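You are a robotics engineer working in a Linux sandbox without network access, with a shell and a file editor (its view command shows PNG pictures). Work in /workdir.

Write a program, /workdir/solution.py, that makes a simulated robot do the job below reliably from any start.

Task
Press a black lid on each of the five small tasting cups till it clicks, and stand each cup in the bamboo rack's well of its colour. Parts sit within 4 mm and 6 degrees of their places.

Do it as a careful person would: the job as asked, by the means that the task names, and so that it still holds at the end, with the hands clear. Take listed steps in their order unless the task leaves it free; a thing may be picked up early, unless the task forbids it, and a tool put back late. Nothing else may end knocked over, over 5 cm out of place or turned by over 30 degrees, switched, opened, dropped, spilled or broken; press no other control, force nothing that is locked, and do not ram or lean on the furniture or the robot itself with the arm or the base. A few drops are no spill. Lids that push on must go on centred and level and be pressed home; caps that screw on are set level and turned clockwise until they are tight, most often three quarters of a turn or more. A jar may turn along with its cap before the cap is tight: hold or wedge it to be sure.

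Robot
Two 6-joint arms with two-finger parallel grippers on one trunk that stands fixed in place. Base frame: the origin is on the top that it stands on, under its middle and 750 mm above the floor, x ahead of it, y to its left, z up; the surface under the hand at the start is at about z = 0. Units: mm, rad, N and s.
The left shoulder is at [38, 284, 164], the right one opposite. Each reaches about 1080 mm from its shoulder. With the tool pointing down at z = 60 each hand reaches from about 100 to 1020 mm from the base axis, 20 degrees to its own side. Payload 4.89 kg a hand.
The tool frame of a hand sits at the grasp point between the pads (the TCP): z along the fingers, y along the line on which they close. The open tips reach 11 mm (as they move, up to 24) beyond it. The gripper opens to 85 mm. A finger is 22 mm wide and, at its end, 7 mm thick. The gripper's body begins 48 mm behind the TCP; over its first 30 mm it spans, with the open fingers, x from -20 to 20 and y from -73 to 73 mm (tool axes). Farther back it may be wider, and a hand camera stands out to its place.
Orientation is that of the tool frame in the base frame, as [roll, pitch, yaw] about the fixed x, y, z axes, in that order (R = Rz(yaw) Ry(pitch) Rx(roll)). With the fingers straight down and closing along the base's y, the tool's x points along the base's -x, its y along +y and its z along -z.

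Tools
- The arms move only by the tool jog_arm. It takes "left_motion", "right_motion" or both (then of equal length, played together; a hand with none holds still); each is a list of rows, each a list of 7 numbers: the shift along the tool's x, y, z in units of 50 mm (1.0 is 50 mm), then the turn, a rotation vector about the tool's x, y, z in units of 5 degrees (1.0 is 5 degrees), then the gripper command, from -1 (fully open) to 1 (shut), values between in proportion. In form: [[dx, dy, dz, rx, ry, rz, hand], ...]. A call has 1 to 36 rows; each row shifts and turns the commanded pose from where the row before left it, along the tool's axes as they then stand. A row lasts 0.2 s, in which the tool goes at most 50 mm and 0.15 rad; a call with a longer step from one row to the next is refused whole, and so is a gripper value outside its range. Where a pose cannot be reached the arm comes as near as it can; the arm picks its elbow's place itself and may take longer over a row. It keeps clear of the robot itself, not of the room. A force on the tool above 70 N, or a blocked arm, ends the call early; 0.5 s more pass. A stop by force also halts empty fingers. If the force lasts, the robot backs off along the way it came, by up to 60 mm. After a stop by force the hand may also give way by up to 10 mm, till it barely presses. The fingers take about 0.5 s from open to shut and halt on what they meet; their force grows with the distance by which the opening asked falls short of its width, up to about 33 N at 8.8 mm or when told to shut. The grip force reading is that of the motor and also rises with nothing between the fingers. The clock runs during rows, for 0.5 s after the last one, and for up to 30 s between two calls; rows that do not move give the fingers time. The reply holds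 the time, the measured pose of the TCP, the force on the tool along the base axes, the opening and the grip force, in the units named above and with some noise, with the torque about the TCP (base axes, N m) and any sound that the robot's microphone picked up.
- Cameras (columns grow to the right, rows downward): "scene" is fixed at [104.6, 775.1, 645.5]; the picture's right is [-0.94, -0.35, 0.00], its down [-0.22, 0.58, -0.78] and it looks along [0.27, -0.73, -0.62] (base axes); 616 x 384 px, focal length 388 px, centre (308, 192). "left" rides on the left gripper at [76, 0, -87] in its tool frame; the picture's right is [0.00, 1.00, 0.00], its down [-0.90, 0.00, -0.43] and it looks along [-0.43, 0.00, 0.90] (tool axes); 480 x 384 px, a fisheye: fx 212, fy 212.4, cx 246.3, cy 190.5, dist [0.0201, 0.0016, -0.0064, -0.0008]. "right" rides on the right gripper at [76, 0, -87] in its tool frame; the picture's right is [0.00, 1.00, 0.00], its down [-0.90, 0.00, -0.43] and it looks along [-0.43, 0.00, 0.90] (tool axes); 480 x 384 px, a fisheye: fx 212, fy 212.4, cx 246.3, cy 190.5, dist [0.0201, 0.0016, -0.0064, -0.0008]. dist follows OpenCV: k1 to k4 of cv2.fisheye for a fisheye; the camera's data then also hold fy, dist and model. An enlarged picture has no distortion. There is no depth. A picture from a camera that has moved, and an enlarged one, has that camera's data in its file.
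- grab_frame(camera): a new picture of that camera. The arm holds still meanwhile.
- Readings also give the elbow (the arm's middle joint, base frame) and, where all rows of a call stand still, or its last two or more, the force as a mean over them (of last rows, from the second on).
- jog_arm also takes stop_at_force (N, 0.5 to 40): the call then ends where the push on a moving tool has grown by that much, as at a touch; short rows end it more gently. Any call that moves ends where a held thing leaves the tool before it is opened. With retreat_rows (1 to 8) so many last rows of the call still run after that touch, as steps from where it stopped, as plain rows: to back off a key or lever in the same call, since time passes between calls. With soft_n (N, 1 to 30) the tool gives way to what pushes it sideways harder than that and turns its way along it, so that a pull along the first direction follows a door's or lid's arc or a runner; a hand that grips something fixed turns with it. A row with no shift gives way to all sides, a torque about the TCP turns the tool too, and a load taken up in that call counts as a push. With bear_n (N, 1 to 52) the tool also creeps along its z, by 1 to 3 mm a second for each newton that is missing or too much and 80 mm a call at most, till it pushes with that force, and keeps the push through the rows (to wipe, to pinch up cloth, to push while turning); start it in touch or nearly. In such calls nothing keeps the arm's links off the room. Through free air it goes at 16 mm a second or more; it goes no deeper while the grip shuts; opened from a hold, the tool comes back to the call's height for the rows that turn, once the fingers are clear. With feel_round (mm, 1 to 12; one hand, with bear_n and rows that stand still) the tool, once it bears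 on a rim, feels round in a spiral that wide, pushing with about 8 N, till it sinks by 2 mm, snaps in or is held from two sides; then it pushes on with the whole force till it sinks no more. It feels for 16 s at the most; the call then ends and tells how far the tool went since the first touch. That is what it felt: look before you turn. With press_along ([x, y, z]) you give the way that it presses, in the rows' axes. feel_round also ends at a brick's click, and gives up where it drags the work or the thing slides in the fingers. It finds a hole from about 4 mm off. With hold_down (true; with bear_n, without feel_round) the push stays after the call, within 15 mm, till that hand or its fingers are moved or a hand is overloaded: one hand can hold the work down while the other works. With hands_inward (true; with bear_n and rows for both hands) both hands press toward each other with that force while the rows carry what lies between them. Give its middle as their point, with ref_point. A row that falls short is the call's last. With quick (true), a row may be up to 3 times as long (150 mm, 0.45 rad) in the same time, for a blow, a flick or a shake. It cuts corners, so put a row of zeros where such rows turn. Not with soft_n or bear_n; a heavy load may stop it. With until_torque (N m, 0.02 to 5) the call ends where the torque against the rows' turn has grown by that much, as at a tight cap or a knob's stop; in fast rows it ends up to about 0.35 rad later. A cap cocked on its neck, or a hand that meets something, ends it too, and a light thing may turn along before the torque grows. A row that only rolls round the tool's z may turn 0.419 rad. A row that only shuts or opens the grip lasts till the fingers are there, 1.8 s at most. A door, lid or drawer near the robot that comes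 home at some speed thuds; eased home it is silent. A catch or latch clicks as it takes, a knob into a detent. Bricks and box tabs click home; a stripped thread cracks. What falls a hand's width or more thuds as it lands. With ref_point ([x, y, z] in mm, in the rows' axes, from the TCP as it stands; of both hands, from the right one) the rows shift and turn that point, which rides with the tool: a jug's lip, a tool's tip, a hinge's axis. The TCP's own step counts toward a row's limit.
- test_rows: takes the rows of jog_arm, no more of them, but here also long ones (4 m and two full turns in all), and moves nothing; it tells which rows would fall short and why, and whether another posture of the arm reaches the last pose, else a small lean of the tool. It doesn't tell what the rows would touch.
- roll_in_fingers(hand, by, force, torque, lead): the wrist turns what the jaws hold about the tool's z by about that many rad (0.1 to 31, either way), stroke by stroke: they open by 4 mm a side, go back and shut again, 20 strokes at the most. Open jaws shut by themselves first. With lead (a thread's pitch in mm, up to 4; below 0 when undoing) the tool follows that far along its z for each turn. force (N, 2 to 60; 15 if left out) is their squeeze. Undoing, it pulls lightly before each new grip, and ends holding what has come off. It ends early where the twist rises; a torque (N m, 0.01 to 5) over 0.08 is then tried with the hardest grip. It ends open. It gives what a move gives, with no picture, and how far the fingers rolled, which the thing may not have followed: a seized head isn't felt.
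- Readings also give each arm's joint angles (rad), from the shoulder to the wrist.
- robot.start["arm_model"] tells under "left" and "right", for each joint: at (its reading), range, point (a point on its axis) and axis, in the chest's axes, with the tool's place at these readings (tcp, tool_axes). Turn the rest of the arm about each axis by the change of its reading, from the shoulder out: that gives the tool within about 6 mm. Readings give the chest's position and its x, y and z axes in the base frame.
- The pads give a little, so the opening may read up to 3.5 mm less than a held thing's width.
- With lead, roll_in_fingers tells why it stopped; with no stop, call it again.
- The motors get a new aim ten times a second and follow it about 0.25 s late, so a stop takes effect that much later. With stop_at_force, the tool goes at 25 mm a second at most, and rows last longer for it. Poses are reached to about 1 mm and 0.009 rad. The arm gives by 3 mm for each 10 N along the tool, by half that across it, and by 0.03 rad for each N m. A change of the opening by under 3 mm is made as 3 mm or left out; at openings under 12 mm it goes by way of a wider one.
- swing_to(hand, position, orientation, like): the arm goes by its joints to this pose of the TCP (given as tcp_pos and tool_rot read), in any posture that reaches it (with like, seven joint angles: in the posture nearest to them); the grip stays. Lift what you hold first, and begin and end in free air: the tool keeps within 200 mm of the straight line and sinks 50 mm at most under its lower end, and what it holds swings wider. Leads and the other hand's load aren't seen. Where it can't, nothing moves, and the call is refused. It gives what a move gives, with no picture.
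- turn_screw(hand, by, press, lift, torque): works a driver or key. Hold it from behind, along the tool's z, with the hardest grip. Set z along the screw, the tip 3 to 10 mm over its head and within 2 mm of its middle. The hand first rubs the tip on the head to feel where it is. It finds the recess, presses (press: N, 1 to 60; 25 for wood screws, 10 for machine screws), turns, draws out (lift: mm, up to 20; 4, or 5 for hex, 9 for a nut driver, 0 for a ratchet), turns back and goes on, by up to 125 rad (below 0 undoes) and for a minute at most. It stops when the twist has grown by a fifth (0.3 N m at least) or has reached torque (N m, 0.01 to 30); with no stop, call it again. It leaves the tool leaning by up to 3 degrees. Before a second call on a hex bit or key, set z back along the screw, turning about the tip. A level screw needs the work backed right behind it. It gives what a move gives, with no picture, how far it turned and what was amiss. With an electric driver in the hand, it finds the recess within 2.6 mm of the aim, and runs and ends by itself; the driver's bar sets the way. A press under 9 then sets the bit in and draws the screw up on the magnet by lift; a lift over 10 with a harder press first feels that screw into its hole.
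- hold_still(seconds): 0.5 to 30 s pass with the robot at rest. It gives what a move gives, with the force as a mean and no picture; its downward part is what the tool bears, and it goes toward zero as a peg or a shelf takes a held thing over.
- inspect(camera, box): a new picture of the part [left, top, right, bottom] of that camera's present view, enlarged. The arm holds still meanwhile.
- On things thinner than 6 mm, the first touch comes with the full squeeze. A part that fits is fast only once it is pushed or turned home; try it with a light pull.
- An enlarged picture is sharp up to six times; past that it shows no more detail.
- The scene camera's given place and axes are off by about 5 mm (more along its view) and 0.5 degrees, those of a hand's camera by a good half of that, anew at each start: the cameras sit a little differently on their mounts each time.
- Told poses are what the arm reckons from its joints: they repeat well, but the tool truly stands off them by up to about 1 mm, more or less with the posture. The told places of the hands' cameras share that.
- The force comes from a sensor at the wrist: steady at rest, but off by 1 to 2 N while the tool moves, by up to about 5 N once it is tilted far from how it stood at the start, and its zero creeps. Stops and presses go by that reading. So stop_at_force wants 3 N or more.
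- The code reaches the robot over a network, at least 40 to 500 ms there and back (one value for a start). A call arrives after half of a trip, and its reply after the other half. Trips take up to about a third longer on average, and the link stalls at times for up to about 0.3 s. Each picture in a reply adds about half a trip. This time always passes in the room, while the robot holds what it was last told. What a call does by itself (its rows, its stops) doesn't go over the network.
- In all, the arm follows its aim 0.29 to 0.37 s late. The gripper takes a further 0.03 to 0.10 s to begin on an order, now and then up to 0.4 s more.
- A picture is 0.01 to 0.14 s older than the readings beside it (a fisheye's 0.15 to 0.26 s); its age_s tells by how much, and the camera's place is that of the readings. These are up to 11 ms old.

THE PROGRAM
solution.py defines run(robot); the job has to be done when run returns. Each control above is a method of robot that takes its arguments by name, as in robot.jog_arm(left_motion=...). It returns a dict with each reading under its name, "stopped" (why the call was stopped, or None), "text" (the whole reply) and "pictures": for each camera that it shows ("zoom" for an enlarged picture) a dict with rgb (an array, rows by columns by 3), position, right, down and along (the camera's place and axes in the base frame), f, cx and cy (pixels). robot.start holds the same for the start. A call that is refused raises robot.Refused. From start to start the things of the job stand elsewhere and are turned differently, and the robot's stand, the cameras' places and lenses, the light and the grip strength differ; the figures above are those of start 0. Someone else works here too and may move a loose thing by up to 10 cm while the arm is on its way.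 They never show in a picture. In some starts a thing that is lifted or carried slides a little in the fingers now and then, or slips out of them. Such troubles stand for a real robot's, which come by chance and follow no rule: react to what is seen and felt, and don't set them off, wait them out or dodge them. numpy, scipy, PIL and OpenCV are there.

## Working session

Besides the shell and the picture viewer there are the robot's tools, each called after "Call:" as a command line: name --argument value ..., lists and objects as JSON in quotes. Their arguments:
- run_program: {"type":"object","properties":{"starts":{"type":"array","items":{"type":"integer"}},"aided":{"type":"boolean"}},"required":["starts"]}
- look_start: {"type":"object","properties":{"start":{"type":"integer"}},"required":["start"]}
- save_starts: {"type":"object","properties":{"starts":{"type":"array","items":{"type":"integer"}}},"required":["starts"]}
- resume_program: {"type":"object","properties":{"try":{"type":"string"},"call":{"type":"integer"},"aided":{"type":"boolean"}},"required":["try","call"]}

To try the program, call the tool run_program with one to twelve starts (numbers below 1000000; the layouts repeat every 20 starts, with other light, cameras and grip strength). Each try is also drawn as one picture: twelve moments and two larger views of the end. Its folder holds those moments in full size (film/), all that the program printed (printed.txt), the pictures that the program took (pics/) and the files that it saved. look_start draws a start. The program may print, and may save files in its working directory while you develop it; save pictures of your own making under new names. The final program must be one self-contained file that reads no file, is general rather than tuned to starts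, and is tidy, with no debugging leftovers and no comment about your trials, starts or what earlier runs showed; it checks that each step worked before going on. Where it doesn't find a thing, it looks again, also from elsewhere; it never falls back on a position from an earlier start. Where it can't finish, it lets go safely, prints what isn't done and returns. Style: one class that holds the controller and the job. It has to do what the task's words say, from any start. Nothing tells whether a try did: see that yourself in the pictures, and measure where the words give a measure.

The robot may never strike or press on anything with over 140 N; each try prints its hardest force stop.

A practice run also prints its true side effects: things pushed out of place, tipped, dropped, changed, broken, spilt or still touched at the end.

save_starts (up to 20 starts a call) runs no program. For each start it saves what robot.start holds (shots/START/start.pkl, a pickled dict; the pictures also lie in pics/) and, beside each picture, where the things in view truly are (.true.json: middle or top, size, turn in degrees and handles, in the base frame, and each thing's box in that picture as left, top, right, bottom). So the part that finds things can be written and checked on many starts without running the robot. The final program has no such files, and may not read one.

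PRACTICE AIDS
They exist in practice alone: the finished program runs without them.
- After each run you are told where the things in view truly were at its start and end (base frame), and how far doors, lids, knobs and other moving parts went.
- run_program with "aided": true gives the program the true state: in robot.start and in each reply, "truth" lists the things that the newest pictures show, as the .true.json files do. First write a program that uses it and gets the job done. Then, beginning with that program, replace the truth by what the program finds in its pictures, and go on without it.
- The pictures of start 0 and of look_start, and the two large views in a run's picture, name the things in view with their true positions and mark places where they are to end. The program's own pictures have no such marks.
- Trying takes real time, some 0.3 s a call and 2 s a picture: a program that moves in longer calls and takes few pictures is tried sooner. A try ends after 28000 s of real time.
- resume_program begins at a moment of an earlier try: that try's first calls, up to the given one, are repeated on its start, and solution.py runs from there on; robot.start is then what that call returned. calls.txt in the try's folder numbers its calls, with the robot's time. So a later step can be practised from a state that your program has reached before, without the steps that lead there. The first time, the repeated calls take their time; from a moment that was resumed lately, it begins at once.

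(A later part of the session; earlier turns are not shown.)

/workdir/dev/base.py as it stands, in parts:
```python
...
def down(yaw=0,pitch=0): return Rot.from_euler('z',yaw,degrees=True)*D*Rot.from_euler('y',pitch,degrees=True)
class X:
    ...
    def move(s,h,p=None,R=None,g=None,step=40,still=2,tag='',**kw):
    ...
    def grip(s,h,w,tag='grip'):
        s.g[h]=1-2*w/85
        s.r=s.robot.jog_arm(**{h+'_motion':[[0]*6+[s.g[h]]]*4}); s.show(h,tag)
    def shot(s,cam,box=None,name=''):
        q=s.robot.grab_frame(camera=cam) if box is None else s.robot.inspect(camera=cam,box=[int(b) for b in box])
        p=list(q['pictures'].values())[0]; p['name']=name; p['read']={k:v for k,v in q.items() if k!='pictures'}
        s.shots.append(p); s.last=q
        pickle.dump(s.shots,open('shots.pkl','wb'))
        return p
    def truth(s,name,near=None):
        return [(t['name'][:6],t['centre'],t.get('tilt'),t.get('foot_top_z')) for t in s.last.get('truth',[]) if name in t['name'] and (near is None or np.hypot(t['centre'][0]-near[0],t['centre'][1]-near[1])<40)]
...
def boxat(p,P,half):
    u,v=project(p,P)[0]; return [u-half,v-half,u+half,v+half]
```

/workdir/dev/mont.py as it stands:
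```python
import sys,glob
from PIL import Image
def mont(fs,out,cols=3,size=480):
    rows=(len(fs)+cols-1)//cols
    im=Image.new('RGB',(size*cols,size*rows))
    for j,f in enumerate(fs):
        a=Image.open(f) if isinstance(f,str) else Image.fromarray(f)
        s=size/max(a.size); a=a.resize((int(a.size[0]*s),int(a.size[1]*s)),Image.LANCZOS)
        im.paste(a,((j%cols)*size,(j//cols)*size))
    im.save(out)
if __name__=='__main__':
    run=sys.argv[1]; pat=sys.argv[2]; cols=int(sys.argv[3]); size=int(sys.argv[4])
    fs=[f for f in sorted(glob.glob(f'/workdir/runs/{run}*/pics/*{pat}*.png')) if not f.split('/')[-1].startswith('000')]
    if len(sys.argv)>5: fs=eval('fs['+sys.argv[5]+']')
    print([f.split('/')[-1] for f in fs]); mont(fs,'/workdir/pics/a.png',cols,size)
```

Call:
run_program --starts '[1]' --aided true

```text
start 1: the program ran to its end; ended at 213 s after 110 calls; force stops 0; side effects: none; picture: runs/005_start1/film.png
truly, at the start (base frame, mm): green tasting cup middle [337.0, -60.0, 44.0], turned 131.0 degrees; yellow tasting cup middle [272.0, -148.0, 44.0], turned 27.0 degrees; red tasting cup middle [231.0, 103.0, 44.0], turned 30.0 degrees; blue tasting cup middle [226.0, -65.0, 44.0], turned 121.0 degrees; purple tasting cup middle [298.0, 144.0, 44.0], turned 162.0 degrees; small sip lid middle [408.0, 244.0, 20.0], turned -90.0 degrees; small sip lid middle [508.0, 314.0, 20.0], turned -65.0 degrees; small sip lid middle [321.0, -323.0, 20.0], turned -123.0 degrees; small sip lid middle [439.0, -287.0, 20.0], turned 124.0 degrees; small sip lid middle [309.0, 300.0, 20.0], turned -21.0 degrees; tasting flight leaflet middle [671.0, -85.0, 133.0], turned -87.0 degrees; sip flap middle [791.0, 188.0, 162.0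], turned to 0.0 degrees (shut 0.0, open 184.0); cup lid middle [789.0, 215.0, 153.0], turned 4.0 degrees; sip flap middle [798.0, 318.0, 162.0], turned to 0.0 degrees (shut 0.0, open 184.0); cup lid middle [794.0, 345.0, 153.0], turned 7.0 degrees; bamboo tasting rack middle [458.0, -26.0, 25.0], turned -90.0 degrees
truly, at the end (base frame, mm): green tasting cup middle [348.0, -64.0, 44.0], turned 122.0 degrees; yellow tasting cup middle [272.0, -148.0, 44.0], turned 27.0 degrees; red tasting cup middle [231.0, 103.0, 44.0], turned 30.0 degrees; blue tasting cup middle [226.0, -65.0, 44.0], turned 121.0 degrees; purple tasting cup middle [298.0, 144.0, 44.0], turned 162.0 degrees; small sip lid middle [416.0, 324.0, 20.0], turned -87.0 degrees; small sip lid middle [508.0, 314.0, 20.0], turned -65.0 degrees; small sip lid middle [321.0, -323.0, 20.0], turned -123.0 degrees; small sip lid middle [439.0, -287.0, 20.0], turned 124.0 degrees; small sip lid middle [403.0, -39.0, 35.0], turned -160.0 degrees; cream work board middle [388.0, -26.0, 6.0], turned -90.0 degrees; bamboo tasting rack middle [458.0, -26.0, 25.0], turned -90.0 degrees; tasting flight leaflet middle [671.0, -85.0, 133.0], turned -87.0 degrees; paper cup middle [290.0, -570.0, 75.0], turned -105.0 degrees; sip flap middle [388.0, -588.0, 18.0], turned to 0.0 degrees (shut 0.0, open 184.0); cup lid middle [844.0, -263.0, 153.0], turned -1.0 degrees
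truly, parts that move: sip flap turns from 0 (shut) to 184 (open) degrees: 0 at the start, 0 to 0 on the way, 0 at the end; sip flap turns from 0 (shut) to 184 (open) degrees: 0 at the start, 0 to 0 on the way, 0 at the end; sip flap turns from 0 (shut) to 184 (open) degrees: 0 at the start, 0 to 0 on the way, 0 at the end
 0.3 1.5] [6 0 2] F [-0.7, -0.1, 3.3] op 36.3 0.7   
z6 154.3 [337.7, -59.6, 96.0] err [0.7 0.4 2. ] [6 0 2] F [-1.2, 0.9, 6.4] op 36.9 0.6   
z7 156.1 [337.8, -59.4, 95.4] err [0.8 0.6 2.4] [6 0 2] F [-0.8, 0.3, 6.1] op 36.9 1.2   
z8 157.8 [337.9, -59.4, 95.0] err [0.9 0.6 3. ] [4 0 2] F [-0.7, 0.5, 6.3] op 36.9 0.9   
z9 159.6 [337.8, -59.7, 94.6] err [0.8 0.3 3.6] [4 0 2] F [-1.1, 0.8, 6.9] op 36.9 1.2   
z10 161.3 [337.8, -60.0, 94.0] err [0.8 0.  4. ] [4 0 2] F [-1.0, 0.7, 8.5] op 36.9 0.7   
z11 163.0 [338.3, -60.5, 93.0] err [ 1.3 -0.5  4. ] [ 4 -2  2] F [-1.4, 0.7, 10.9] op 36.9 1.8   
z12 164.7 [337.9, -60.6, 92.8] err [ 0.9 -0.6  4.8] [ 4 -3  2] F [0.0, 1.1, 11.6] op 36.9 0.9   
z13 166.5 [338.2, -60.3, 92.2] err [ 1.2 -0.3  5.2] [ 2 -3  2] F [-1.4, 0.3, 13.3] op 36.9 1.6   
z14 168.2 [338.4, -60.3, 92.0] err [ 1.4 -0.3  6. ] [ 2 -3  2] F [-1.8, 0.5, 14.0] op 36.9 1.4   
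z15 169.9 [338.0, -60.8, 91.7] err [ 1.  -0.8  6.7] [ 4 -5  2] F [-0.5, 1.0, 15.5] op 37.2 2.3   
z16 172.3 [338.1, -60.7, 90.8] err [ 1.1 -0.7  6.8] [ 2 -5 -6] F [-2.7, 0.7, 15.7] op 37.2 2.1   
z17 174.2 [338.2, -60.7, 90.8] err [ 1.2 -0.7  7.8] [ 1 -5 -6] F [-1.7, 0.8, 15.4] op 37.2 2.5   
[('green ', [348.0, -64.0, 40.0], 0, [8.0, 72.0])]
 177.5 [337.6, -60.0, 130.2] err [0.6 0.  0.2] [ 2 -2 -6] F [-1.2, 0.0, -0.2] op 36.3 0.2   
grip 179.6 [337.6, -60.0, 130.1] err [0.6 0.  0.1] [ 2 -2 -6] F [-0.8, -0.1, 0.2] op 72.5 0.1   
[('green ', [348.0, -64.0, 44.0], 0, [12.0, 76.0])]
 185.1 [337.6, -60.1, 129.8] err [ 0.6 -0.1 -0.2] [ 6  6 -2] F [0.1, 0.1, 0.1] op 72.5 0.1   
 187.6 [337.4, -59.8, 85.7] err [0.4 0.2 0.7] [ 6  6 -2] F [-0.9, -0.3, -0.3] op 72.5 0.1   
grip 189.8 [337.4, -59.7, 85.1] err [0.4 0.3 0.1] [ 6  6 -2] F [-0.2, -0.6, 0.0] op 55.2 0.0   
 191.9 [337.5, -60.1, 174.8] err [ 0.5 -0.1 -0.2] [ 2  2 -2] F [0.3, -0.6, 0.6] op 55.2 0.0   
[('green ', [348.0, -64.0, 44.0], 0, [12.0, 76.0])]
 196.0 [468.3, 121.8, 175.2] err [ 1.3 -0.2  0.2] [ 3  4 -2] F [-1.3, -1.1, 0.0] op 55.2 0.1   
 197.9 [467.7, 121.9, 116.1] err [ 0.7 -0.1  0.1] [ 3  4 -2] F [-0.8, -0.9, 0.6] op 55.2 0.1   
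[]
touch 204.0 [467.7, 121.8, 80.2] err [ 0.7 -0.2  0.2] [ 3  4 -2] F [-0.5, -0.3, 0.2] op 55.2 0.0   
grip 206.1 [467.7, 121.8, 80.2] err [ 0.7 -0.2  0.2] [ 3  4 -2] F [-0.8, -0.4, 0.3] op 70.4 0.0   
 208.2 [467.4, 121.8, 175.0] err [ 0.4 -0.2  0. ] [ 3  4 -2] F [-0.7, -0.6, -0.4] op 70.4 0.1   
[]
 213.0 [351.1, 99.8, 175.7] err [ 1.1 -0.2  0.7] [ 2  0 -4] F [0.3, 0.4, -0.9] op 70.4 0.0
```

```bash
cd /workdir; head -58 runs/005_start1/printed.txt | cut -c1-170 ; python3 dev/mont.py 005 zoom 5 330
```

```text
 2.3 [450.1, -299.6, 329.8] err [ 0.1  0.4 -0.2] [0 0 0] F [0.1, 0.6, -0.4] op 85.2 0.1   
 4.7 [400.0, 250.0, 299.9] err [ 0.   0.  -0.1] [ 2 -2 -2] F [-0.1, 0.2, -0.2] op 85.2 0.1   
grip 6.8 [400.1, 249.9, 299.8] err [ 0.1 -0.1 -0.2] [ 2 -2 -2] F [-0.4, 0.1, 0.0] op 72.5 0.0   
 9.3 [407.7, 244.3, 130.4] err [-0.3  0.3  0.4] [ 2 -2 -2] F [-0.5, -0.2, 1.0] op 72.5 0.0   
 11.4 [407.9, 243.8, 45.0] err [-0.1 -0.2  0. ] [ 2 -2 -2] F [0.0, 0.9, 0.1] op 72.5 0.1   
 13.5 [408.1, 243.7, 34.2] err [ 0.1 -0.3  0.7] [ 2 -2 -2] F [-0.3, -0.1, 0.9] op 72.5 0.1   
grip 15.7 [408.1, 243.7, 34.2] err [ 0.1 -0.3  0.7] [ 2 -2 -2] F [-0.4, 0.3, 0.7] op 55.2 0.1   
 17.8 [408.1, 244.0, 115.5] err [0.1 0.  0.5] [ 2 -2 -2] F [-0.2, -0.1, -0.8] op 55.2 0.1   
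 20.1 [298.1, 144.4, 115.5] err [0.1 0.4 0.5] [ 2 -4 -2] F [-0.5, -0.3, -0.2] op 55.2 0.0   
 21.9 [297.9, 144.1, 103.2] err [-0.1  0.1  0.2] [ 2 -4 -2] F [-0.3, -0.7, 0.0] op 55.2 0.0   
touch 26.0 [297.7, 144.0, 88.5] err [-0.3  0.   0.5] [-1 -4 -2] F [-0.4, -0.4, 0.4] op 55.2 0.0   
grip 28.1 [297.6, 144.0, 88.5] err [-0.4  0.   0.5] [ 2 -4 -2] F [-0.6, -0.3, 0.1] op 70.4 0.2   
[('purple', [298.0, 144.0, 44.0], 0, [12.0, 76.0])]
 31.2 [297.6, 144.0, 125.5] err [-0.4  0.   0.5] [ 2 -2 -2] F [-0.6, 0.2, -0.4] op 70.4 0.0   
grip 33.6 [297.7, 143.9, 125.4] err [-0.3 -0.1  0.4] [ 2 -2 -2] F [-0.5, 0.3, -0.2] op 0.0 25.8   
 35.3 [298.1, 143.9, 114.5] err [ 0.1 -0.1  0.5] [ 2 -2 -2] F [0.1, -0.3, 0.2] op 0.0 25.9   
touch 39.2 [298.1, 144.4, 100.3] err [0.1 0.4 0.3] [ 2 -2 -2] F [-0.2, -0.2, 1.0] op 0.0 26.2   
z1 41.0 [298.0, 144.3, 99.4] err [0.  0.3 0.4] [ 2 -2 -2] F [-0.8, 0.0, 0.5] op 0.0 25.9   
z2 42.7 [297.9, 144.5, 98.4] err [-0.1  0.5  0.4] [ 2 -2 -2] F [-0.9, 0.3, 0.8] op 0.0 25.6   
z3 44.5 [297.9, 144.6, 97.6] err [-0.1  0.6  0.6] [ 2 -2 -2] F [-0.4, -0.3, 1.6] op 0.0 26.2   
z4 46.2 [298.0, 144.3, 96.5] err [0.  0.3 0.5] [ 2 -2 -2] F [-0.5, -0.4, 0.9] op 0.0 26.1   
z5 47.9 [297.9, 144.4, 95.2] err [-0.1  0.4  0.2] [ 2 -2 -2] F [-0.8, -0.5, 0.8] op 0.0 25.5   
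z6 49.6 [298.1, 144.5, 94.4] err [0.1 0.5 0.4] [ 2 -2 -2] F [-0.5, -0.8, 0.4] op 0.0 25.9   
z7 51.4 [297.9, 144.3, 93.4] err [-0.1  0.3  0.4] [ 2 -2 -2] F [-0.9, -0.3, 1.2] op 0.0 26.4   
z8 53.1 [297.9, 144.4, 92.2] err [-0.1  0.4  0.2] [ 2 -2 -2] F [-0.8, -0.7, 1.6] op 0.0 26.5   
z9 54.9 [297.8, 144.5, 91.3] err [-0.2  0.5  0.3] [ 2 -2 -2] F [-0.5, -0.5, 1.3] op 0.0 26.4   
z10 56.6 [297.8, 144.3, 90.2] err [-0.2  0.3  0.2] [ 2 -2 -2] F [-0.9, -0.1, 1.2] op 0.0 26.3   
z11 58.3 [297.8, 144.3, 89.2] err [-0.2  0.3  0.2] [-1 -4 -2] F [-0.7, 0.1, 1.4] op 0.0 25.7   
z12 60.0 [297.8, 144.4, 88.1] err [-0.2  0.4  0.1] [-1 -4 -2] F [-0.9, 0.1, 1.6] op 0.0 26.2   
z13 61.8 [297.7, 144.3, 87.1] err [-0.3  0.3  0.1] [ 2 -2 -2] F [-1.2, 0.3, 1.0] op 0.0 26.0   
z14 63.5 [297.8, 144.4, 86.1] err [-0.2  0.4  0.1] [ 2 -2 -2] F [-0.2, 0.3, 1.1] op 0.0 26.6   
z15 65.2 [297.8, 144.3, 85.2] err [-0.2  0.3  0.2] [ 2 -2 -2] F [-0.7, -0.4, 1.4] op 0.0 25.9   
z16 67.0 [297.8, 144.2, 84.1] err [-0.2  0.2  0.1] [ 2 -2 -2] F [-1.2, -0.9, 0.9] op 0.0 26.0   
z17 68.7 [297.5, 144.3, 83.0] err [-0.5  0.3  0. ] [ 2 -2 -2] F [-0.4, -1.3, 1.4] op 0.0 25.9   
[('purple', [298.0, 144.0, 44.0], 0, [12.0, 76.0])]
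 72.0 [297.6, 144.2, 130.7] err [-0.4  0.2  0.7] [ 2 -4 -2] F [-0.3, 0.0, 0.8] op 0.0 26.1   
grip 74.5 [297.6, 144.2, 130.6] err [-0.4  0.2  0.6] [ 2 -2 -2] F [-0.3, -0.2, 0.2] op 72.8 0.0   
[('purple', [298.0, 144.0, 44.0], 0, [12.0, 76.0])]
 80.0 [297.6, 144.1, 130.3] err [-0.4  0.1  0.3] [ 0 -2  0] F [-0.3, -0.3, -0.4] op 72.8 0.0   
 82.5 [298.0, 143.8, 85.7] err [ 0.  -0.2  0.7] [ 0 -2  0] F [-0.6, -0.2, 1.0] op 72.8 0.0   
grip 84.6 [298.0, 143.8, 85.8] err [ 0.  -0.2  0.8] [ 0 -2  2] F [-0.6, -0.3, 0.8] op 54.9 0.2   
 86.8 [298.1, 144.1, 175.2] err [0.1 0.1 0.2] [ 0 -2  2] F [0.1, -0.1, 0.4] op 54.9 0.1   
[('purple', [298.0, 144.0, 44.0], 0, [12.0, 76.0])]
 91.7 [466.4, -173.2, 174.8] err [-0.6  0.8 -0.2] [ 0 -2  0] F [-0.8, 0.0, -0.2] op 54.9 0.0   
 93.6 [467.4, -173.7, 116.5] err [0.4 0.3 0.5] [ 0 -2  2] F [-0.8, -0.1, 0.6] op 54.9 0.0   
[]
touch 99.7 [467.5, -173.8, 80.1] err [0.5 0.2 0.1] [ 0 -2  2] F [0.0, 0.4, 0.9] op 54.9 0.1   
grip 101.8 [467.6, -173.8, 80.2] err [0.6 0.2 0.2] [ 0 -2  2] F [0.2, 0.2, 1.4] op 70.7 0.0   
 103.9 [467.5, -173.9, 175.2] err [0.5 0.1 0.2] [ 0 -2  2] F [-1.1, -1.0, 0.1] op 70.7 0.1   
[]
 108.8 [349.8, 100.1, 174.9] err [-0.2  0.1 -0.1] [4 2 4] F [-0.7, -0.7, -0.2] op 70.7 0.0   
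grip 110.7 [349.8, 100.1, 174.9] err [-0.2  0.1 -0.1] [4 2 2] F [-0.7, -0.5, -0.4] op 70.7 0.1   
 113.4 [309.1, 299.5, 130.3] err [ 0.1 -0.5  0.3] [4 3 2] F [0.5, -0.9, 0.4] op 70.7 0.1   
 115.6 [308.9, 300.0, 46.1] err [-0.1  0.   1.1] [ 1 -2  2] F [-0.7, 0.2, 0.6] op 70.7 0.0   
 117.7 [309.2, 300.1, 34.4] err [0.2 0.1 0.9] [ 1 -2  2] F [0.0, -1.3, 0.9] op 70.7 0.0   
grip 120.0 [309.2, 300.1, 34.4] err [0.2 0.1 0.9] [ 1 -2  2] F [-0.1, -1.2, 0.9] op 58.0 20.4   
 122.2 [309.1, 299.8, 115.8] err [ 0.1 -0.2  0.8] [ 1 -2  2] F [-0.3, -0.5, -0.5] op 58.0 19.9   
 125.7 [338.9, -59.8, 115.4] err [-0.1  0.2  0.4] [-4 -3  2] F [-0.8, -0.2, 0.3] op 57.4 17.4   
['018_zoom.png', '048_zoom.png', '053_zoom.png', '061_zoom.png', '066_zoom.png', '088_zoom.png', '116_zoom.png', '120_zoom.png', '127_zoom.png', '132_zoom.png']
```

View /workdir/pics/a.png

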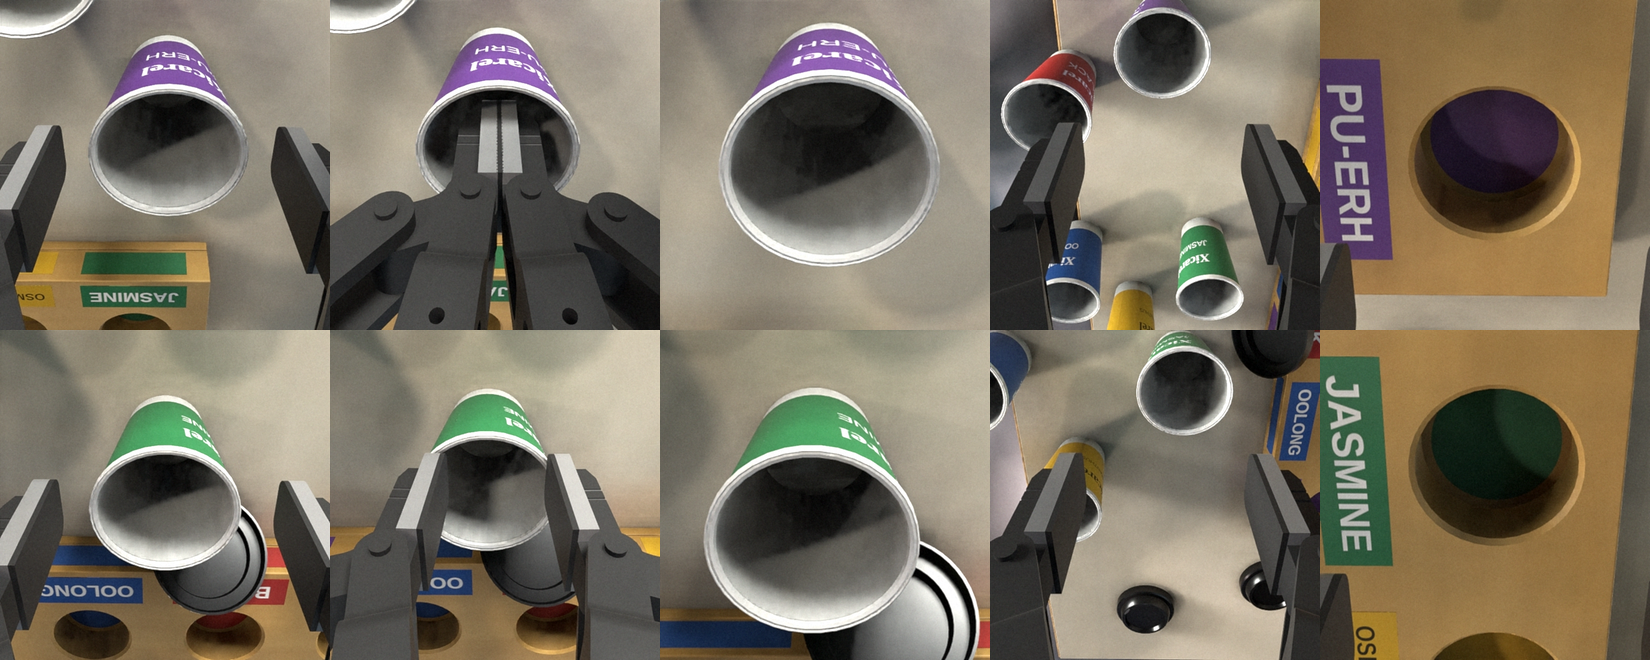

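```bash
cd /workdir; sed -n 57,66p runs/005_start1/printed.txt | cut -c1-250; python3 - <<'EOF'
import pickle
S=pickle.load(open('/workdir/runs/005_start1/shots.pkl','rb'))
for p in S[:1]+S[8:13]:
    print(p['read']['time'],[(t['centre'],t['tilt'],t['foot_top_z']) for t in p['read']['truth'] if 'sip lid' in t['name']])
EOF
ls runs/005_start1/film
```

```text
 122.2 [309.1, 299.8, 115.8] err [ 0.1 -0.2  0.8] [ 1 -2  2] F [-0.3, -0.5, -0.5] op 58.0 19.9   
 125.7 [338.9, -59.8, 115.4] err [-0.1  0.2  0.4] [-4 -3  2] F [-0.8, -0.2, 0.3] op 57.4 17.4   
 127.4 [339.0, -59.9, 103.9] err [0.  0.1 0.9] [-2 -3  2] F [-0.2, -0.6, 0.8] op 57.4 17.1   
touch 130.7 [339.0, -60.2, 95.6] err [0. 0. 0.] [0 0 0] F [-0.1, -0.3, 1.8] op 57.4 17.4 stopped in row 12 (l  
grip 132.8 [338.9, -60.2, 95.6] err [-0.1  0.   0. ] [0 0 0] F [-0.3, -0.1, 1.0] op 70.4 0.0   
[('green ', [346.0, -61.0, 44.0], 0, [12.0, 76.0])]
 135.9 [337.4, -59.6, 124.8] err [ 0.4  0.4 -0.2] [6 0 2] F [0.1, -0.9, 0.1] op 70.4 0.1   
grip 138.3 [337.5, -59.6, 124.7] err [ 0.5  0.4 -0.3] [6 0 2] F [-0.4, -1.0, -0.1] op 36.3 0.0   
 140.0 [337.4, -59.4, 114.3] err [0.4 0.6 0.3] [6 0 2] F [0.1, -0.2, 0.5] op 36.3 0.1   
touch 144.0 [337.3, -59.4, 99.9] err [ 0.3  0.6 -0.1] [6 0 2] F [0.1, -0.3, 0.6] op 36.3 0.1   
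00_0s.png
01_20s.png
02_31s.png
03_50s.png
04_65s.png
05_80s.png
06_100s.png
07_116s.png
08_138s.png
09_163s.png
10_185s.png
11_213s.pngTraceback (most recent call last):
  File "<stdin>", line 4, in <module>
KeyError: 'time'
```

```bash
cd /workdir; python3 - <<'EOF'
import pickle
S=pickle.load(open('/workdir/runs/005_start1/shots.pkl','rb'))
print(S[0]['read'].keys(), S[0]['read']['text']); print(S[1]['read'].keys(), S[1]['read']['text'])
for p in S[:1]+S[10:14]:
    print([(t['centre'],t['tilt'],t['foot_top_z']) for t in p['read']['truth'] if 'sip lid' in t['name']])
EOF
cat > dev/fk.py <<'EOF'
EOF
```

```text
dict_keys(['stopped', 'text', 'taken', 'truth']) taken
dict_keys(['stopped', 'text', '2.53 times; it has an f, cx and cy of its own', 'truth']) 2.53 times; it has an f, cx and cy of its own
[([416.0, 324.0, 20.0], 0, [12.0, 27.0]), ([508.0, 314.0, 20.0], 0, [12.0, 27.0]), ([321.0, -323.0, 20.0], 0, [12.0, 27.0]), ([439.0, -287.0, 20.0], 0, [12.0, 27.0]), ([309.0, 300.0, 20.0], 0, [12.0, 27.0])]
[([416.0, 324.0, 20.0], 0, [12.0, 27.0]), ([508.0, 314.0, 20.0], 0, [12.0, 27.0]), ([321.0, -323.0, 20.0], 0, [12.0, 27.0]), ([439.0, -287.0, 20.0], 0, [12.0, 27.0]), ([309.0, 300.0, 20.0], 0, [12.0, 27.0])]
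[([416.0, 324.0, 20.0], 0, [12.0, 27.0]), ([508.0, 314.0, 20.0], 0, [12.0, 27.0]), ([321.0, -323.0, 20.0], 0, [12.0, 27.0]), ([439.0, -287.0, 20.0], 0, [12.0, 27.0]), ([404.0, -39.0, 35.0], 125, [3.0, 68.0])]
[([416.0, 324.0, 20.0], 0, [12.0, 27.0]), ([508.0, 314.0, 20.0], 0, [12.0, 27.0]), ([321.0, -323.0, 20.0], 0, [12.0, 27.0]), ([439.0, -287.0, 20.0], 0, [12.0, 27.0]), ([404.0, -39.0, 35.0], 125, [3.0, 68.0])]
[([416.0, 324.0, 20.0], 0, [12.0, 27.0]), ([508.0, 314.0, 20.0], 0, [12.0, 27.0]), ([321.0, -323.0, 20.0], 0, [12.0, 27.0]), ([439.0, -287.0, 20.0], 0, [12.0, 27.0]), ([404.0, -39.0, 35.0], 125, [3.0, 67.0])]
```

```bash
cd /workdir; cat dev/base.py > solution.py; cat >> solution.py <<'EOF'
def run(robot):
    x=X(robot); h='left'
    x.move('right',[450,-300,330])
    x.move(h,[400,250,300],D)
    def find(name,near):
        x.shot(h)
        ts=[t for t in x.last['truth'] if name in t['name']]
        t=min(ts,key=lambda t:np.hypot(t['centre'][0]-near[0],t['centre'][1]-near[1]))
        print('   found',t['centre'],t['tilt'],t['foot_top_z'])
        return np.array(t['centre'][:2])
    for lid,cup,w,off,well in (((408,244),(298,144),0,(0,0),-174),((309,300),(337,-60),36,(0,0),122)):
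        x.grip(h,72)
        for k in range(2):
            x.move(h,[*lid,130],D)
            lid=find('sip lid',lid)
        x.move(h,[*lid,45],D)
        x.move(h,[*lid,33.],D,step=5)
        x.grip(h,53)
        x.move(h,[*lid,115],D)
        c=np.array(cup)+off
        x.move(h,[*c,115],D)
        l=find('sip lid',c); cup=find('tasting cup',c); c=c+cup-l
        x.shot(h,boxat(x.shot(h),[*cup,96],80))
        x.move(h,[*c,103],D)
        x.move(h,[*c,88],D,step=1,stop_at_force=3,tag='touch',still=0)
        x.grip(h,70)
        x.shot(h,boxat(x.shot(h),[*cup,76],80)); print(x.truth('',cup))
        x.move(h,[*cup,125],D)
        x.grip(h,w)
        x.move(h,[*cup,114],D)
        x.move(h,[*cup,100],D,step=1,stop_at_force=3,tag='touch',still=0)
        z=x.cmd[h][0][2]
        for k in range(2,26,2):
            x.move(h,[*cup,z-k],D,tag='z%d'%k)
            if x.r[h+'_contact_force'][2]>45: break
            if 'click' in x.r['text']: print(x.r['text'][-300:]); break
        x.shot(h,boxat(x.shot(h),[*cup,76],80)); print(x.truth('',cup))
        x.move(h,[*cup,130],D)
        x.grip(h,72)
        x.shot(h,boxat(x.shot(h),[*cup,76],50)); print(x.truth('',cup))
        x.move(h,[*cup,130],down(-90))
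        x.move(h,[*cup,85],down(-90),step=10)
        x.grip(h,53)
        x.move(h,[*cup,175],down(-90))
        wl=np.array((467,well))
        x.move(h,[*wl,175],down(-90))
        x.move(h,[*wl,116],down(-90))
        x.shot(h,boxat(x.shot(h),[*wl,50],50)); print(x.truth('',wl))
        x.move(h,[*wl,80],down(-90),step=2,stop_at_force=3,tag='touch',still=0)
        x.grip(h,70)
        x.move(h,[*wl,175],down(-90))
        x.shot(h); print(x.truth('',wl))
        x.move(h,[350,100,175],D)
EOF
```

```text
(no output)
```

Call:
run_program --starts '[1]' --aided true

```text
start 1: the program ran to its end; ended at 193 s after 108 calls; force stops 0; side effects: none; picture: runs/006_start1/film.png
truly, at the start (base frame, mm): green tasting cup middle [337.0, -60.0, 44.0], turned 131.0 degrees; yellow tasting cup middle [272.0, -148.0, 44.0], turned 27.0 degrees; red tasting cup middle [231.0, 103.0, 44.0], turned 30.0 degrees; blue tasting cup middle [226.0, -65.0, 44.0], turned 121.0 degrees; purple tasting cup middle [298.0, 144.0, 44.0], turned 162.0 degrees; small sip lid middle [408.0, 244.0, 20.0], turned -90.0 degrees; small sip lid middle [508.0, 314.0, 20.0], turned -65.0 degrees; small sip lid middle [321.0, -323.0, 20.0], turned -123.0 degrees; small sip lid middle [439.0, -287.0, 20.0], turned 124.0 degrees; small sip lid middle [309.0, 300.0, 20.0], turned -21.0 degrees; tasting flight leaflet middle [671.0, -85.0, 133.0], turned -87.0 degrees; sip flap middle [791.0, 188.0, 162.0], turned to 0.0 degrees (shut 0.0, open 184.0); cup lid middle [789.0, 215.0, 153.0], turned 4.0 degrees; sip flap middle [798.0, 318.0, 162.0], turned to 0.0 degrees (shut 0.0, open 184.0); cup lid middle [794.0, 345.0, 153.0], turned 7.0 degrees; bamboo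 tasting rack middle [458.0, -26.0, 25.0], turned -90.0 degrees
truly, at the end (base frame, mm): green tasting cup middle [455.0, 149.0, 59.0], turned 180.0 degrees; yellow tasting cup middle [272.0, -148.0, 44.0], turned 27.0 degrees; red tasting cup middle [231.0, 103.0, 44.0], turned 30.0 degrees; blue tasting cup middle [226.0, -65.0, 44.0], turned 121.0 degrees; purple tasting cup middle [468.0, -177.0, 50.0], turned 162.0 degrees; small sip lid middle [468.0, -177.0, 84.0], turned -90.0 degrees; small sip lid middle [508.0, 314.0, 20.0], turned -65.0 degrees; small sip lid middle [321.0, -323.0, 20.0], turned -123.0 degrees; small sip lid middle [439.0, -287.0, 20.0], turned 124.0 degrees; small sip lid middle [442.0, 180.0, 63.0], turned 16.0 degrees; cream work board middle [388.0, -26.0, 6.0], turned -90.0 degrees; bamboo tasting rack middle [458.0, -26.0, 25.0], turned -90.0 degrees; tasting flight leaflet middle [671.0, -85.0, 133.0], turned -87.0 degrees; paper cup middle [290.0, -570.0, 75.0], turned -105.0 degrees; sip flap middle [388.0, -588.0, 18.0], turned to 0.0 degrees (shut 0.0, open 184.0); cup lid middle [844.0, -263.0, 153.0], turned -1.0 degrees
truly, parts that move: sip flap turns from 0 (shut) to 184 (open) degrees: 0 at the start, 0 to 0 on the way, 0 at the end; sip flap turns from 0 (shut) to 184 (open) degrees: 0 at the start, 0 to 0 on the way, 0 at the end; sip flap turns from 0 (shut) to 184 (open) degrees: 0 at the start, 0 to 0 on the way, 0 at the end
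 36.0 0.4   
z6 143.7 [337.6, -60.7, 109.1] err [ 0.6 -0.7  5.3] [-5  0  4] F [-1.5, -0.5, 12.6] op 36.3 1.3   
z8 145.4 [337.8, -60.8, 108.7] err [ 0.8 -0.8  6.9] [-5  0  4] F [-1.7, 0.1, 16.7] op 36.9 2.2   
z10 147.2 [338.4, -61.0, 107.7] err [ 1.4 -1.   7.9] [-5  0  4] F [-2.1, 0.5, 19.7] op 36.9 3.0  ['heard: snap'] [('heard', 'snap')]
z12 149.6 [338.3, -61.0, 107.8] err [ 1.3 -1.  10. ] [-6 -7  4] F [-1.2, -0.1, 23.8] op 34.4 8.3   
z14 151.3 [338.3, -61.4, 107.8] err [ 1.3 -1.4 12. ] [-6 -9  4] F [-1.1, 0.5, 27.8] op 34.4 9.0   
z16 153.1 [338.7, -62.1, 107.6] err [ 1.7 -2.1 13.8] [-6 -9  4] F [-1.6, 0.3, 32.9] op 34.4 9.1   
z18 154.8 [338.8, -62.2, 107.5] err [ 1.8 -2.2 15.7] [ -9 -11   4] F [-1.3, -0.2, 36.5] op 34.4 8.3   
z20 156.5 [339.0, -62.5, 107.4] err [ 2.  -2.5 17.6] [ -9 -11   4] F [-1.5, 0.1, 41.4] op 34.4 8.4   
z22 158.3 [339.3, -62.8, 107.3] err [ 2.3 -2.8 19.5] [ -9 -11   4] F [-2.1, 0.7, 46.3] op 34.4 8.1   
[('green ', [340.0, -64.0, 43.0], 0, [11.0, 76.0]), ('small ', [340.0, -64.0, 77.0], 1, [69.0, 85.0])]
 161.0 [336.8, -59.5, 129.3] err [0. 0. 0.] [0 0 0] F [-1.1, -0.2, -0.5] op 36.3 0.1 stopped in row 4 (le  
grip 163.2 [336.7, -59.5, 129.5] err [-0.1  0.   0.2] [0 2 0] F [-0.5, -0.1, -0.5] op 72.5 0.0   
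[('green ', [340.0, -64.0, 44.0], 0, [12.0, 76.0]), ('small ', [340.0, -64.0, 78.0], 0, [70.0, 85.0])]
 168.7 [336.5, -59.4, 130.5] err [-0.5  0.6  0.5] [ 5  0 -4] F [-0.6, -0.8, -0.4] op 72.5 0.1   
 171.2 [336.9, -59.8, 85.8] err [-0.1  0.2  0.8] [ 5  1 -2] F [-0.4, -0.2, 0.3] op 72.5 0.0   
grip 173.3 [336.9, -59.9, 86.3] err [-0.1  0.1  1.3] [ 5  1 -2] F [-0.5, -0.2, 0.8] op 58.0 19.5   
 175.4 [336.7, -59.3, 176.0] err [-0.3  0.7  1. ] [ 5  1 -2] F [-0.3, -0.2, -0.6] op 58.0 19.5   
 178.2 [466.4, 122.1, 175.7] err [-0.6  0.1  0.7] [ 4  0 -4] F [-0.4, -1.3, 0.6] op 58.0 19.8   
 180.1 [466.8, 122.0, 116.6] err [-0.2  0.   0.6] [ 4  0 -4] F [-0.5, -0.5, 0.8] op 58.0 19.8   
[('green ', [468.0, 118.0, 76.0], 3, [41.0, 110.0]), ('small ', [466.0, 118.0, 109.0], 3, [100.0, 119.0])]
touch 183.5 [467.1, 121.9, 111.8] err [0. 0. 0.] [0 0 0] F [-1.2, -0.4, 2.1] op 58.0 19.6 stopped in row 5 (le  
grip 185.7 [467.1, 121.9, 111.8] err [0. 0. 0.] [0 0 0] F [-1.0, -0.8, 0.6] op 70.1 0.0   
 187.6 [466.7, 122.6, 175.4] err [-0.3  0.6  0.4] [-2  2  3] F [-0.6, -0.1, 0.1] op 70.1 0.0   
[('green ', [455.0, 149.0, 59.0], 84, [24.0, 95.0])]
 192.4 [350.1, 99.9, 174.6] err [ 0.1 -0.1 -0.4] [-4 -1  2] F [-0.7, -0.4, -0.4] op 70.1 0.0
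```

```bash
cd /workdir; sed -n '4,50p' runs/006_start1/printed.txt | cut -c1-150 | sed 's/err \[[^]]*\] \[[^]]*\]//'; echo ...;  sed -n '57,76p' runs/006_start1/printed.txt | cut -c1-150 | sed 's/err \[[^]]*\] \[[^]]*\]//'; python3 dev/mont.py 006 zoom 5 330
```

```text
 9.3 [407.8, 244.4, 130.4]  F [-0.5, -0.2, 1.0] op 72.5 0.1   
   found [408.0, 244.0, 20.0] 0 [12.0, 27.0]
 11.7 [407.8, 244.4, 130.5]  F [-0.6, -0.1, 0.6] op 72.5 0.0   
   found [408.0, 244.0, 20.0] 0 [12.0, 27.0]
 14.5 [408.1, 244.1, 45.1]  F [0.3, -0.3, 1.0] op 72.5 0.0   
 16.6 [408.5, 244.2, 33.0]  F [-1.1, -0.2, 0.2] op 72.5 0.0   
grip 18.8 [408.5, 244.2, 33.0]  F [-1.0, -0.6, 0.4] op 58.0 19.8   
 20.9 [407.9, 244.2, 115.0]  F [-0.3, 0.3, 0.0] op 58.0 19.3   
 23.2 [297.9, 144.0, 114.9]  F [0.1, 0.3, -0.2] op 58.0 19.7   
   found [298.0, 144.0, 102.0] 0 [94.0, 109.0]
   found [298.0, 144.0, 44.0] 0 [12.0, 76.0]
 27.6 [297.8, 144.1, 103.5]  F [-0.8, -0.6, 0.7] op 58.0 19.7   
touch 31.3 [297.7, 144.2, 92.3]  F [0.2, -0.1, 1.8] op 58.0 19.5 stopped in row 14 (l  
grip 33.5 [297.7, 144.2, 92.2]  F [-0.3, 0.2, 1.0] op 70.1 0.1   
[('purple', [298.0, 144.0, 44.0], 0, [12.0, 76.0]), ('small ', [297.0, 144.0, 79.0], 0, [72.0, 87.0])]
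 36.5 [298.2, 144.2, 124.9]  F [-0.4, 0.2, -0.2] op 70.1 0.1   
grip 38.9 [298.2, 144.2, 124.8]  F [-0.4, 0.3, 0.0] op 0.0 33.3   
 40.6 [298.5, 144.1, 113.9]  F [-1.1, 0.0, 0.4] op 0.0 33.1   
touch 42.8 [298.9, 143.9, 110.7]  F [0.0, 0.3, 1.9] op 0.0 31.2 stopped in row 6 (le  
z2 44.5 [297.9, 143.8, 110.4]  F [-0.5, 0.0, 5.7] op 0.0 30.8   
z4 46.2 [298.3, 143.8, 110.1]  F [-0.6, 0.3, 10.5] op 0.0 30.9   
z6 48.0 [298.0, 143.7, 109.9]  F [-0.4, -0.1, 13.0] op 0.0 30.5   
z8 49.7 [298.3, 143.3, 109.8]  F [-0.6, 0.4, 18.2] op 0.0 31.3   
z10 51.5 [298.8, 143.1, 108.4]  F [-0.4, 0.4, 19.8] op 0.0 30.8  ['heard: snap'] [('heard', 'snap')]
z12 53.2 [299.0, 143.2, 108.3]  F [-0.1, -0.4, 20.1] op 0.0 31.3   
z14 54.9 [299.6, 143.1, 108.4]  F [-1.3, -0.1, 31.5] op 0.0 31.3   
z16 56.7 [299.5, 142.8, 108.2]  F [0.3, 0.3, 27.9] op 0.0 31.3   
z18 58.4 [300.1, 142.6, 108.0]  F [-3.4, 0.7, 44.3] op 0.0 31.4   
z20 60.1 [300.4, 142.6, 107.9]  F [-0.4, 1.2, 39.1] op 0.0 31.2   
z22 61.8 [300.8, 142.3, 107.7]  F [-1.7, 1.3, 49.8] op 0.0 31.0   
[('purple', [300.0, 142.0, 43.0], 0, [11.0, 76.0]), ('small ', [300.0, 142.0, 77.0], 0, [69.0, 85.0])]
 65.1 [297.7, 144.4, 129.9]  F [0.2, -0.9, -0.2] op 0.0 32.8   
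grip 67.4 [297.7, 144.4, 129.9]  F [0.0, -1.0, -0.3] op 72.5 0.1   
[('purple', [300.0, 142.0, 44.0], 0, [12.0, 76.0]), ('small ', [300.0, 142.0, 78.0], 0, [70.0, 85.0])]
 72.9 [297.6, 144.2, 129.5]  F [-1.2, -0.2, 0.6] op 72.5 0.0   
 75.4 [297.7, 144.2, 84.9]  F [-0.7, -0.2, 0.3] op 72.5 0.0   
grip 77.6 [297.8, 144.1, 85.4]  F [-0.9, 0.0, 0.4] op 58.0 19.0   
 79.7 [297.4, 144.1, 174.6]  F [-0.8, -0.9, 0.1] op 58.0 20.3   
 83.2 [467.5, -173.1, 175.0]  F [-1.0, 0.1, 0.4] op 58.0 20.1   
 85.1 [467.5, -173.1, 116.1]  F [-0.3, -0.5, 0.8] op 58.0 19.7   
[('purple', [468.0, -175.0, 75.0], 2, [42.0, 108.0]), ('small ', [468.0, -175.0, 109.0], 2, [101.0, 117.0])]
touch 89.9 [467.5, -173.6, 96.2]  F [-0.9, -0.3, 0.2] op 58.0 19.9 stopped in row 12 (l  
grip 92.0 [467.4, -173.8, 96.4]  F [0.1, -0.1, 0.3] op 70.1 0.0   
 94.0 [466.7, -173.9, 175.4]  F [-0.6, 0.0, 0.0] op 70.1 0.0   
[('purple', [468.0, -177.0, 50.0], 0, [18.0, 82.0]), ('small ', [468.0, -177.0, 84.0], 0, [76.0, 91.0])]
 98.8 [349.4, 100.1, 174.9]  F [-0.8, -1.3, 0.8] op 70.1 0.1   
grip 100.7 [349.5, 100.0, 174.8]  F [-0.7, -1.0, 0.5] op 72.8 0.0   
...
grip 112.9 [310.8, 300.0, 33.6]  F [-1.0, -0.8, 0.9] op 58.0 16.9   
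 115.0 [309.6, 299.8, 115.3]  F [-0.8, -0.1, -0.4] op 58.0 16.8   
 118.5 [337.3, -59.7, 115.1]  F [-1.0, -0.1, 0.4] op 58.0 17.3   
   found [336.0, -59.0, 101.0] 0 [93.0, 109.0]
   found [337.0, -60.0, 44.0] 0 [12.0, 76.0]
 123.0 [338.1, -60.6, 103.1]  F [-0.1, -0.7, 0.2] op 58.0 16.6   
touch 126.6 [338.7, -60.4, 93.0]  F [-0.4, 0.5, 1.1] op 58.0 17.0 stopped in row 13 (l  
grip 128.7 [338.7, -60.4, 93.0]  F [-0.4, 0.4, 0.4] op 70.1 0.0   
[('green ', [337.0, -60.0, 44.0], 0, [12.0, 76.0]), ('small ', [337.0, -60.0, 79.0], 0, [72.0, 87.0])]
 131.8 [336.9, -60.6, 125.0]  F [-1.1, -0.9, 0.3] op 70.1 0.1   
grip 134.3 [336.9, -60.7, 124.9]  F [-0.7, -0.8, 0.3] op 36.0 0.0   
 136.1 [336.9, -60.1, 113.6]  F [0.0, -0.4, 0.9] op 36.0 0.0   
touch 138.5 [336.7, -60.3, 109.8]  F [-1.0, 0.2, 1.7] op 36.0 0.6 stopped in row 8 (le  
z2 140.2 [336.9, -60.4, 109.5]  F [-0.4, 0.2, 5.2] op 36.0 0.1   
z4 142.0 [337.4, -60.9, 109.3]  F [-1.5, 0.1, 9.8] op 36.0 0.4   
z6 143.7 [337.6, -60.7, 109.1]  F [-1.5, -0.5, 12.6] op 36.3 1.3   
z8 145.4 [337.8, -60.8, 108.7]  F [-1.7, 0.1, 16.7] op 36.9 2.2   
z10 147.2 [338.4, -61.0, 107.7]  F [-2.1, 0.5, 19.7] op 36.9 3.0  ['heard: snap'] [('heard', 'snap')]
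z12 149.6 [338.3, -61.0, 107.8]  F [-1.2, -0.1, 23.8] op 34.4 8.3   
z14 151.3 [338.3, -61.4, 107.8]  F [-1.1, 0.5, 27.8] op 34.4 9.0   
['020_zoom.png', '026_zoom.png', '048_zoom.png', '053_zoom.png', '064_zoom.png', '088_zoom.png', '094_zoom.png', '115_zoom.png', '119_zoom.png', '129_zoom.png']
```

View /workdir/pics/a.png

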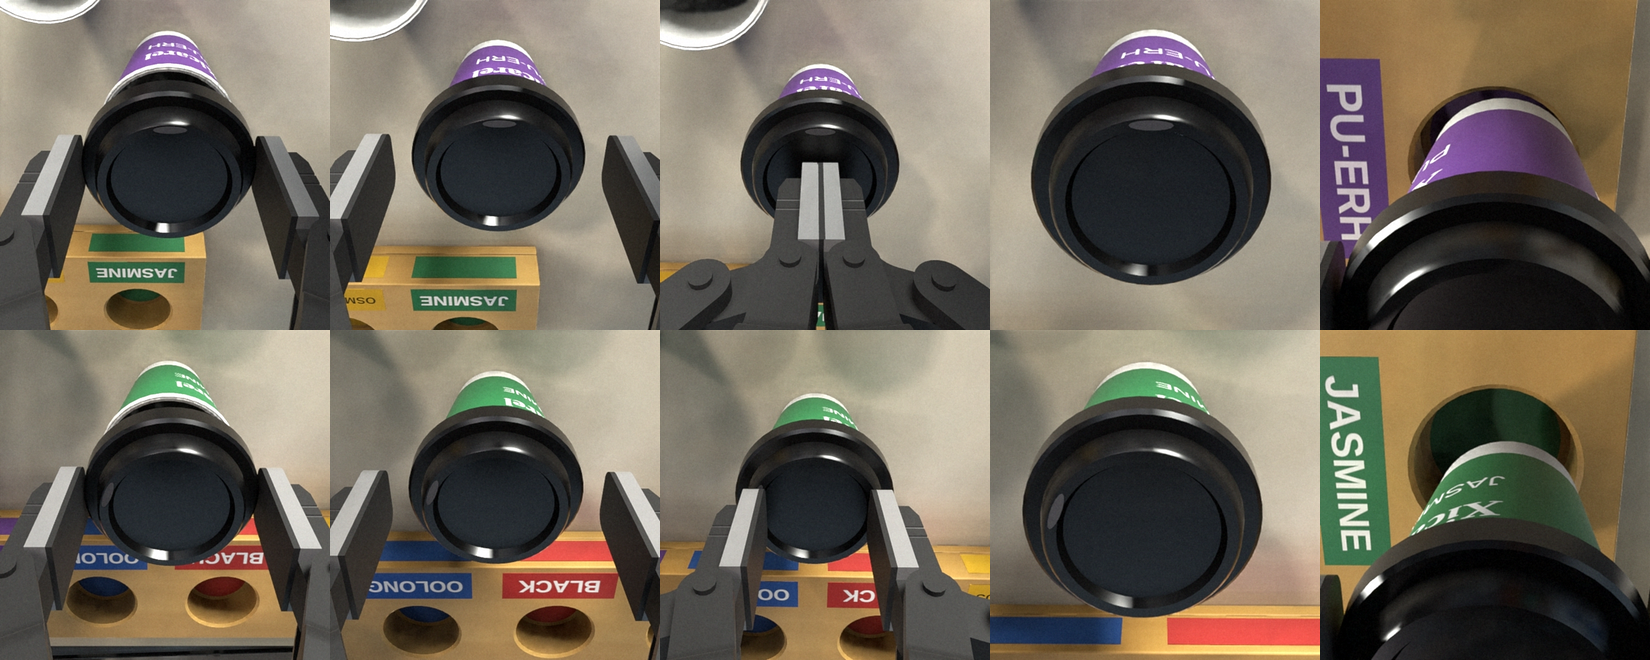

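```bash
cd /workdir
cat dev/base.py > solution.py; cat >> solution.py <<'EOF'
def rows_to(x,h,way):
    p0,R0=x.cmd[h]; rows=[]
    for p,R in way:
        p=np.array(p,float); rv=(R0.inv()*R).as_rotvec()
        rows.append([float(v) for v in list(R0.inv().apply(p-p0)/50)+list(rv/np.radians(5))+[-0.7]])
        p0,R0=p,R
    return rows
def run(robot):
    x=X(robot)
    x.move('right',[520,-400,380],D); x.move('left',[520,400,380],D)
    first=True
    for h,s in (('left',1),('right',-1)):
        x.move(h,[400,s*150,300],D)
        for pt in ((206,379),(195,323),(247,371),(226,278),(179,237),(225,200),(133,0),(180,0),(533,-370),(363,-358),(206,-379),(195,-323),(247,-371),(284,-316),(467,-178)):
            out=[]
            for yaw in (-135,-90,-45,0,45,90,135):
                R=down(yaw*s); P=(pt[0],pt[1]*s)
                q=robot.test_rows(**{h+'_motion':rows_to(x,h,[([400,s*150,300],R),([*P,200],R),([*P,33],R)])})
                out.append(q['text'])
            if first: print(q.keys()); first=False
            print(h,P)
            for y,o in zip((-135,-90,-45,0,45,90,135),out): print('    ',y*s,o.replace('\n',' | '))
        x.move(h,[520,s*400,380],D)
EOF
```

```text
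(no output)
```

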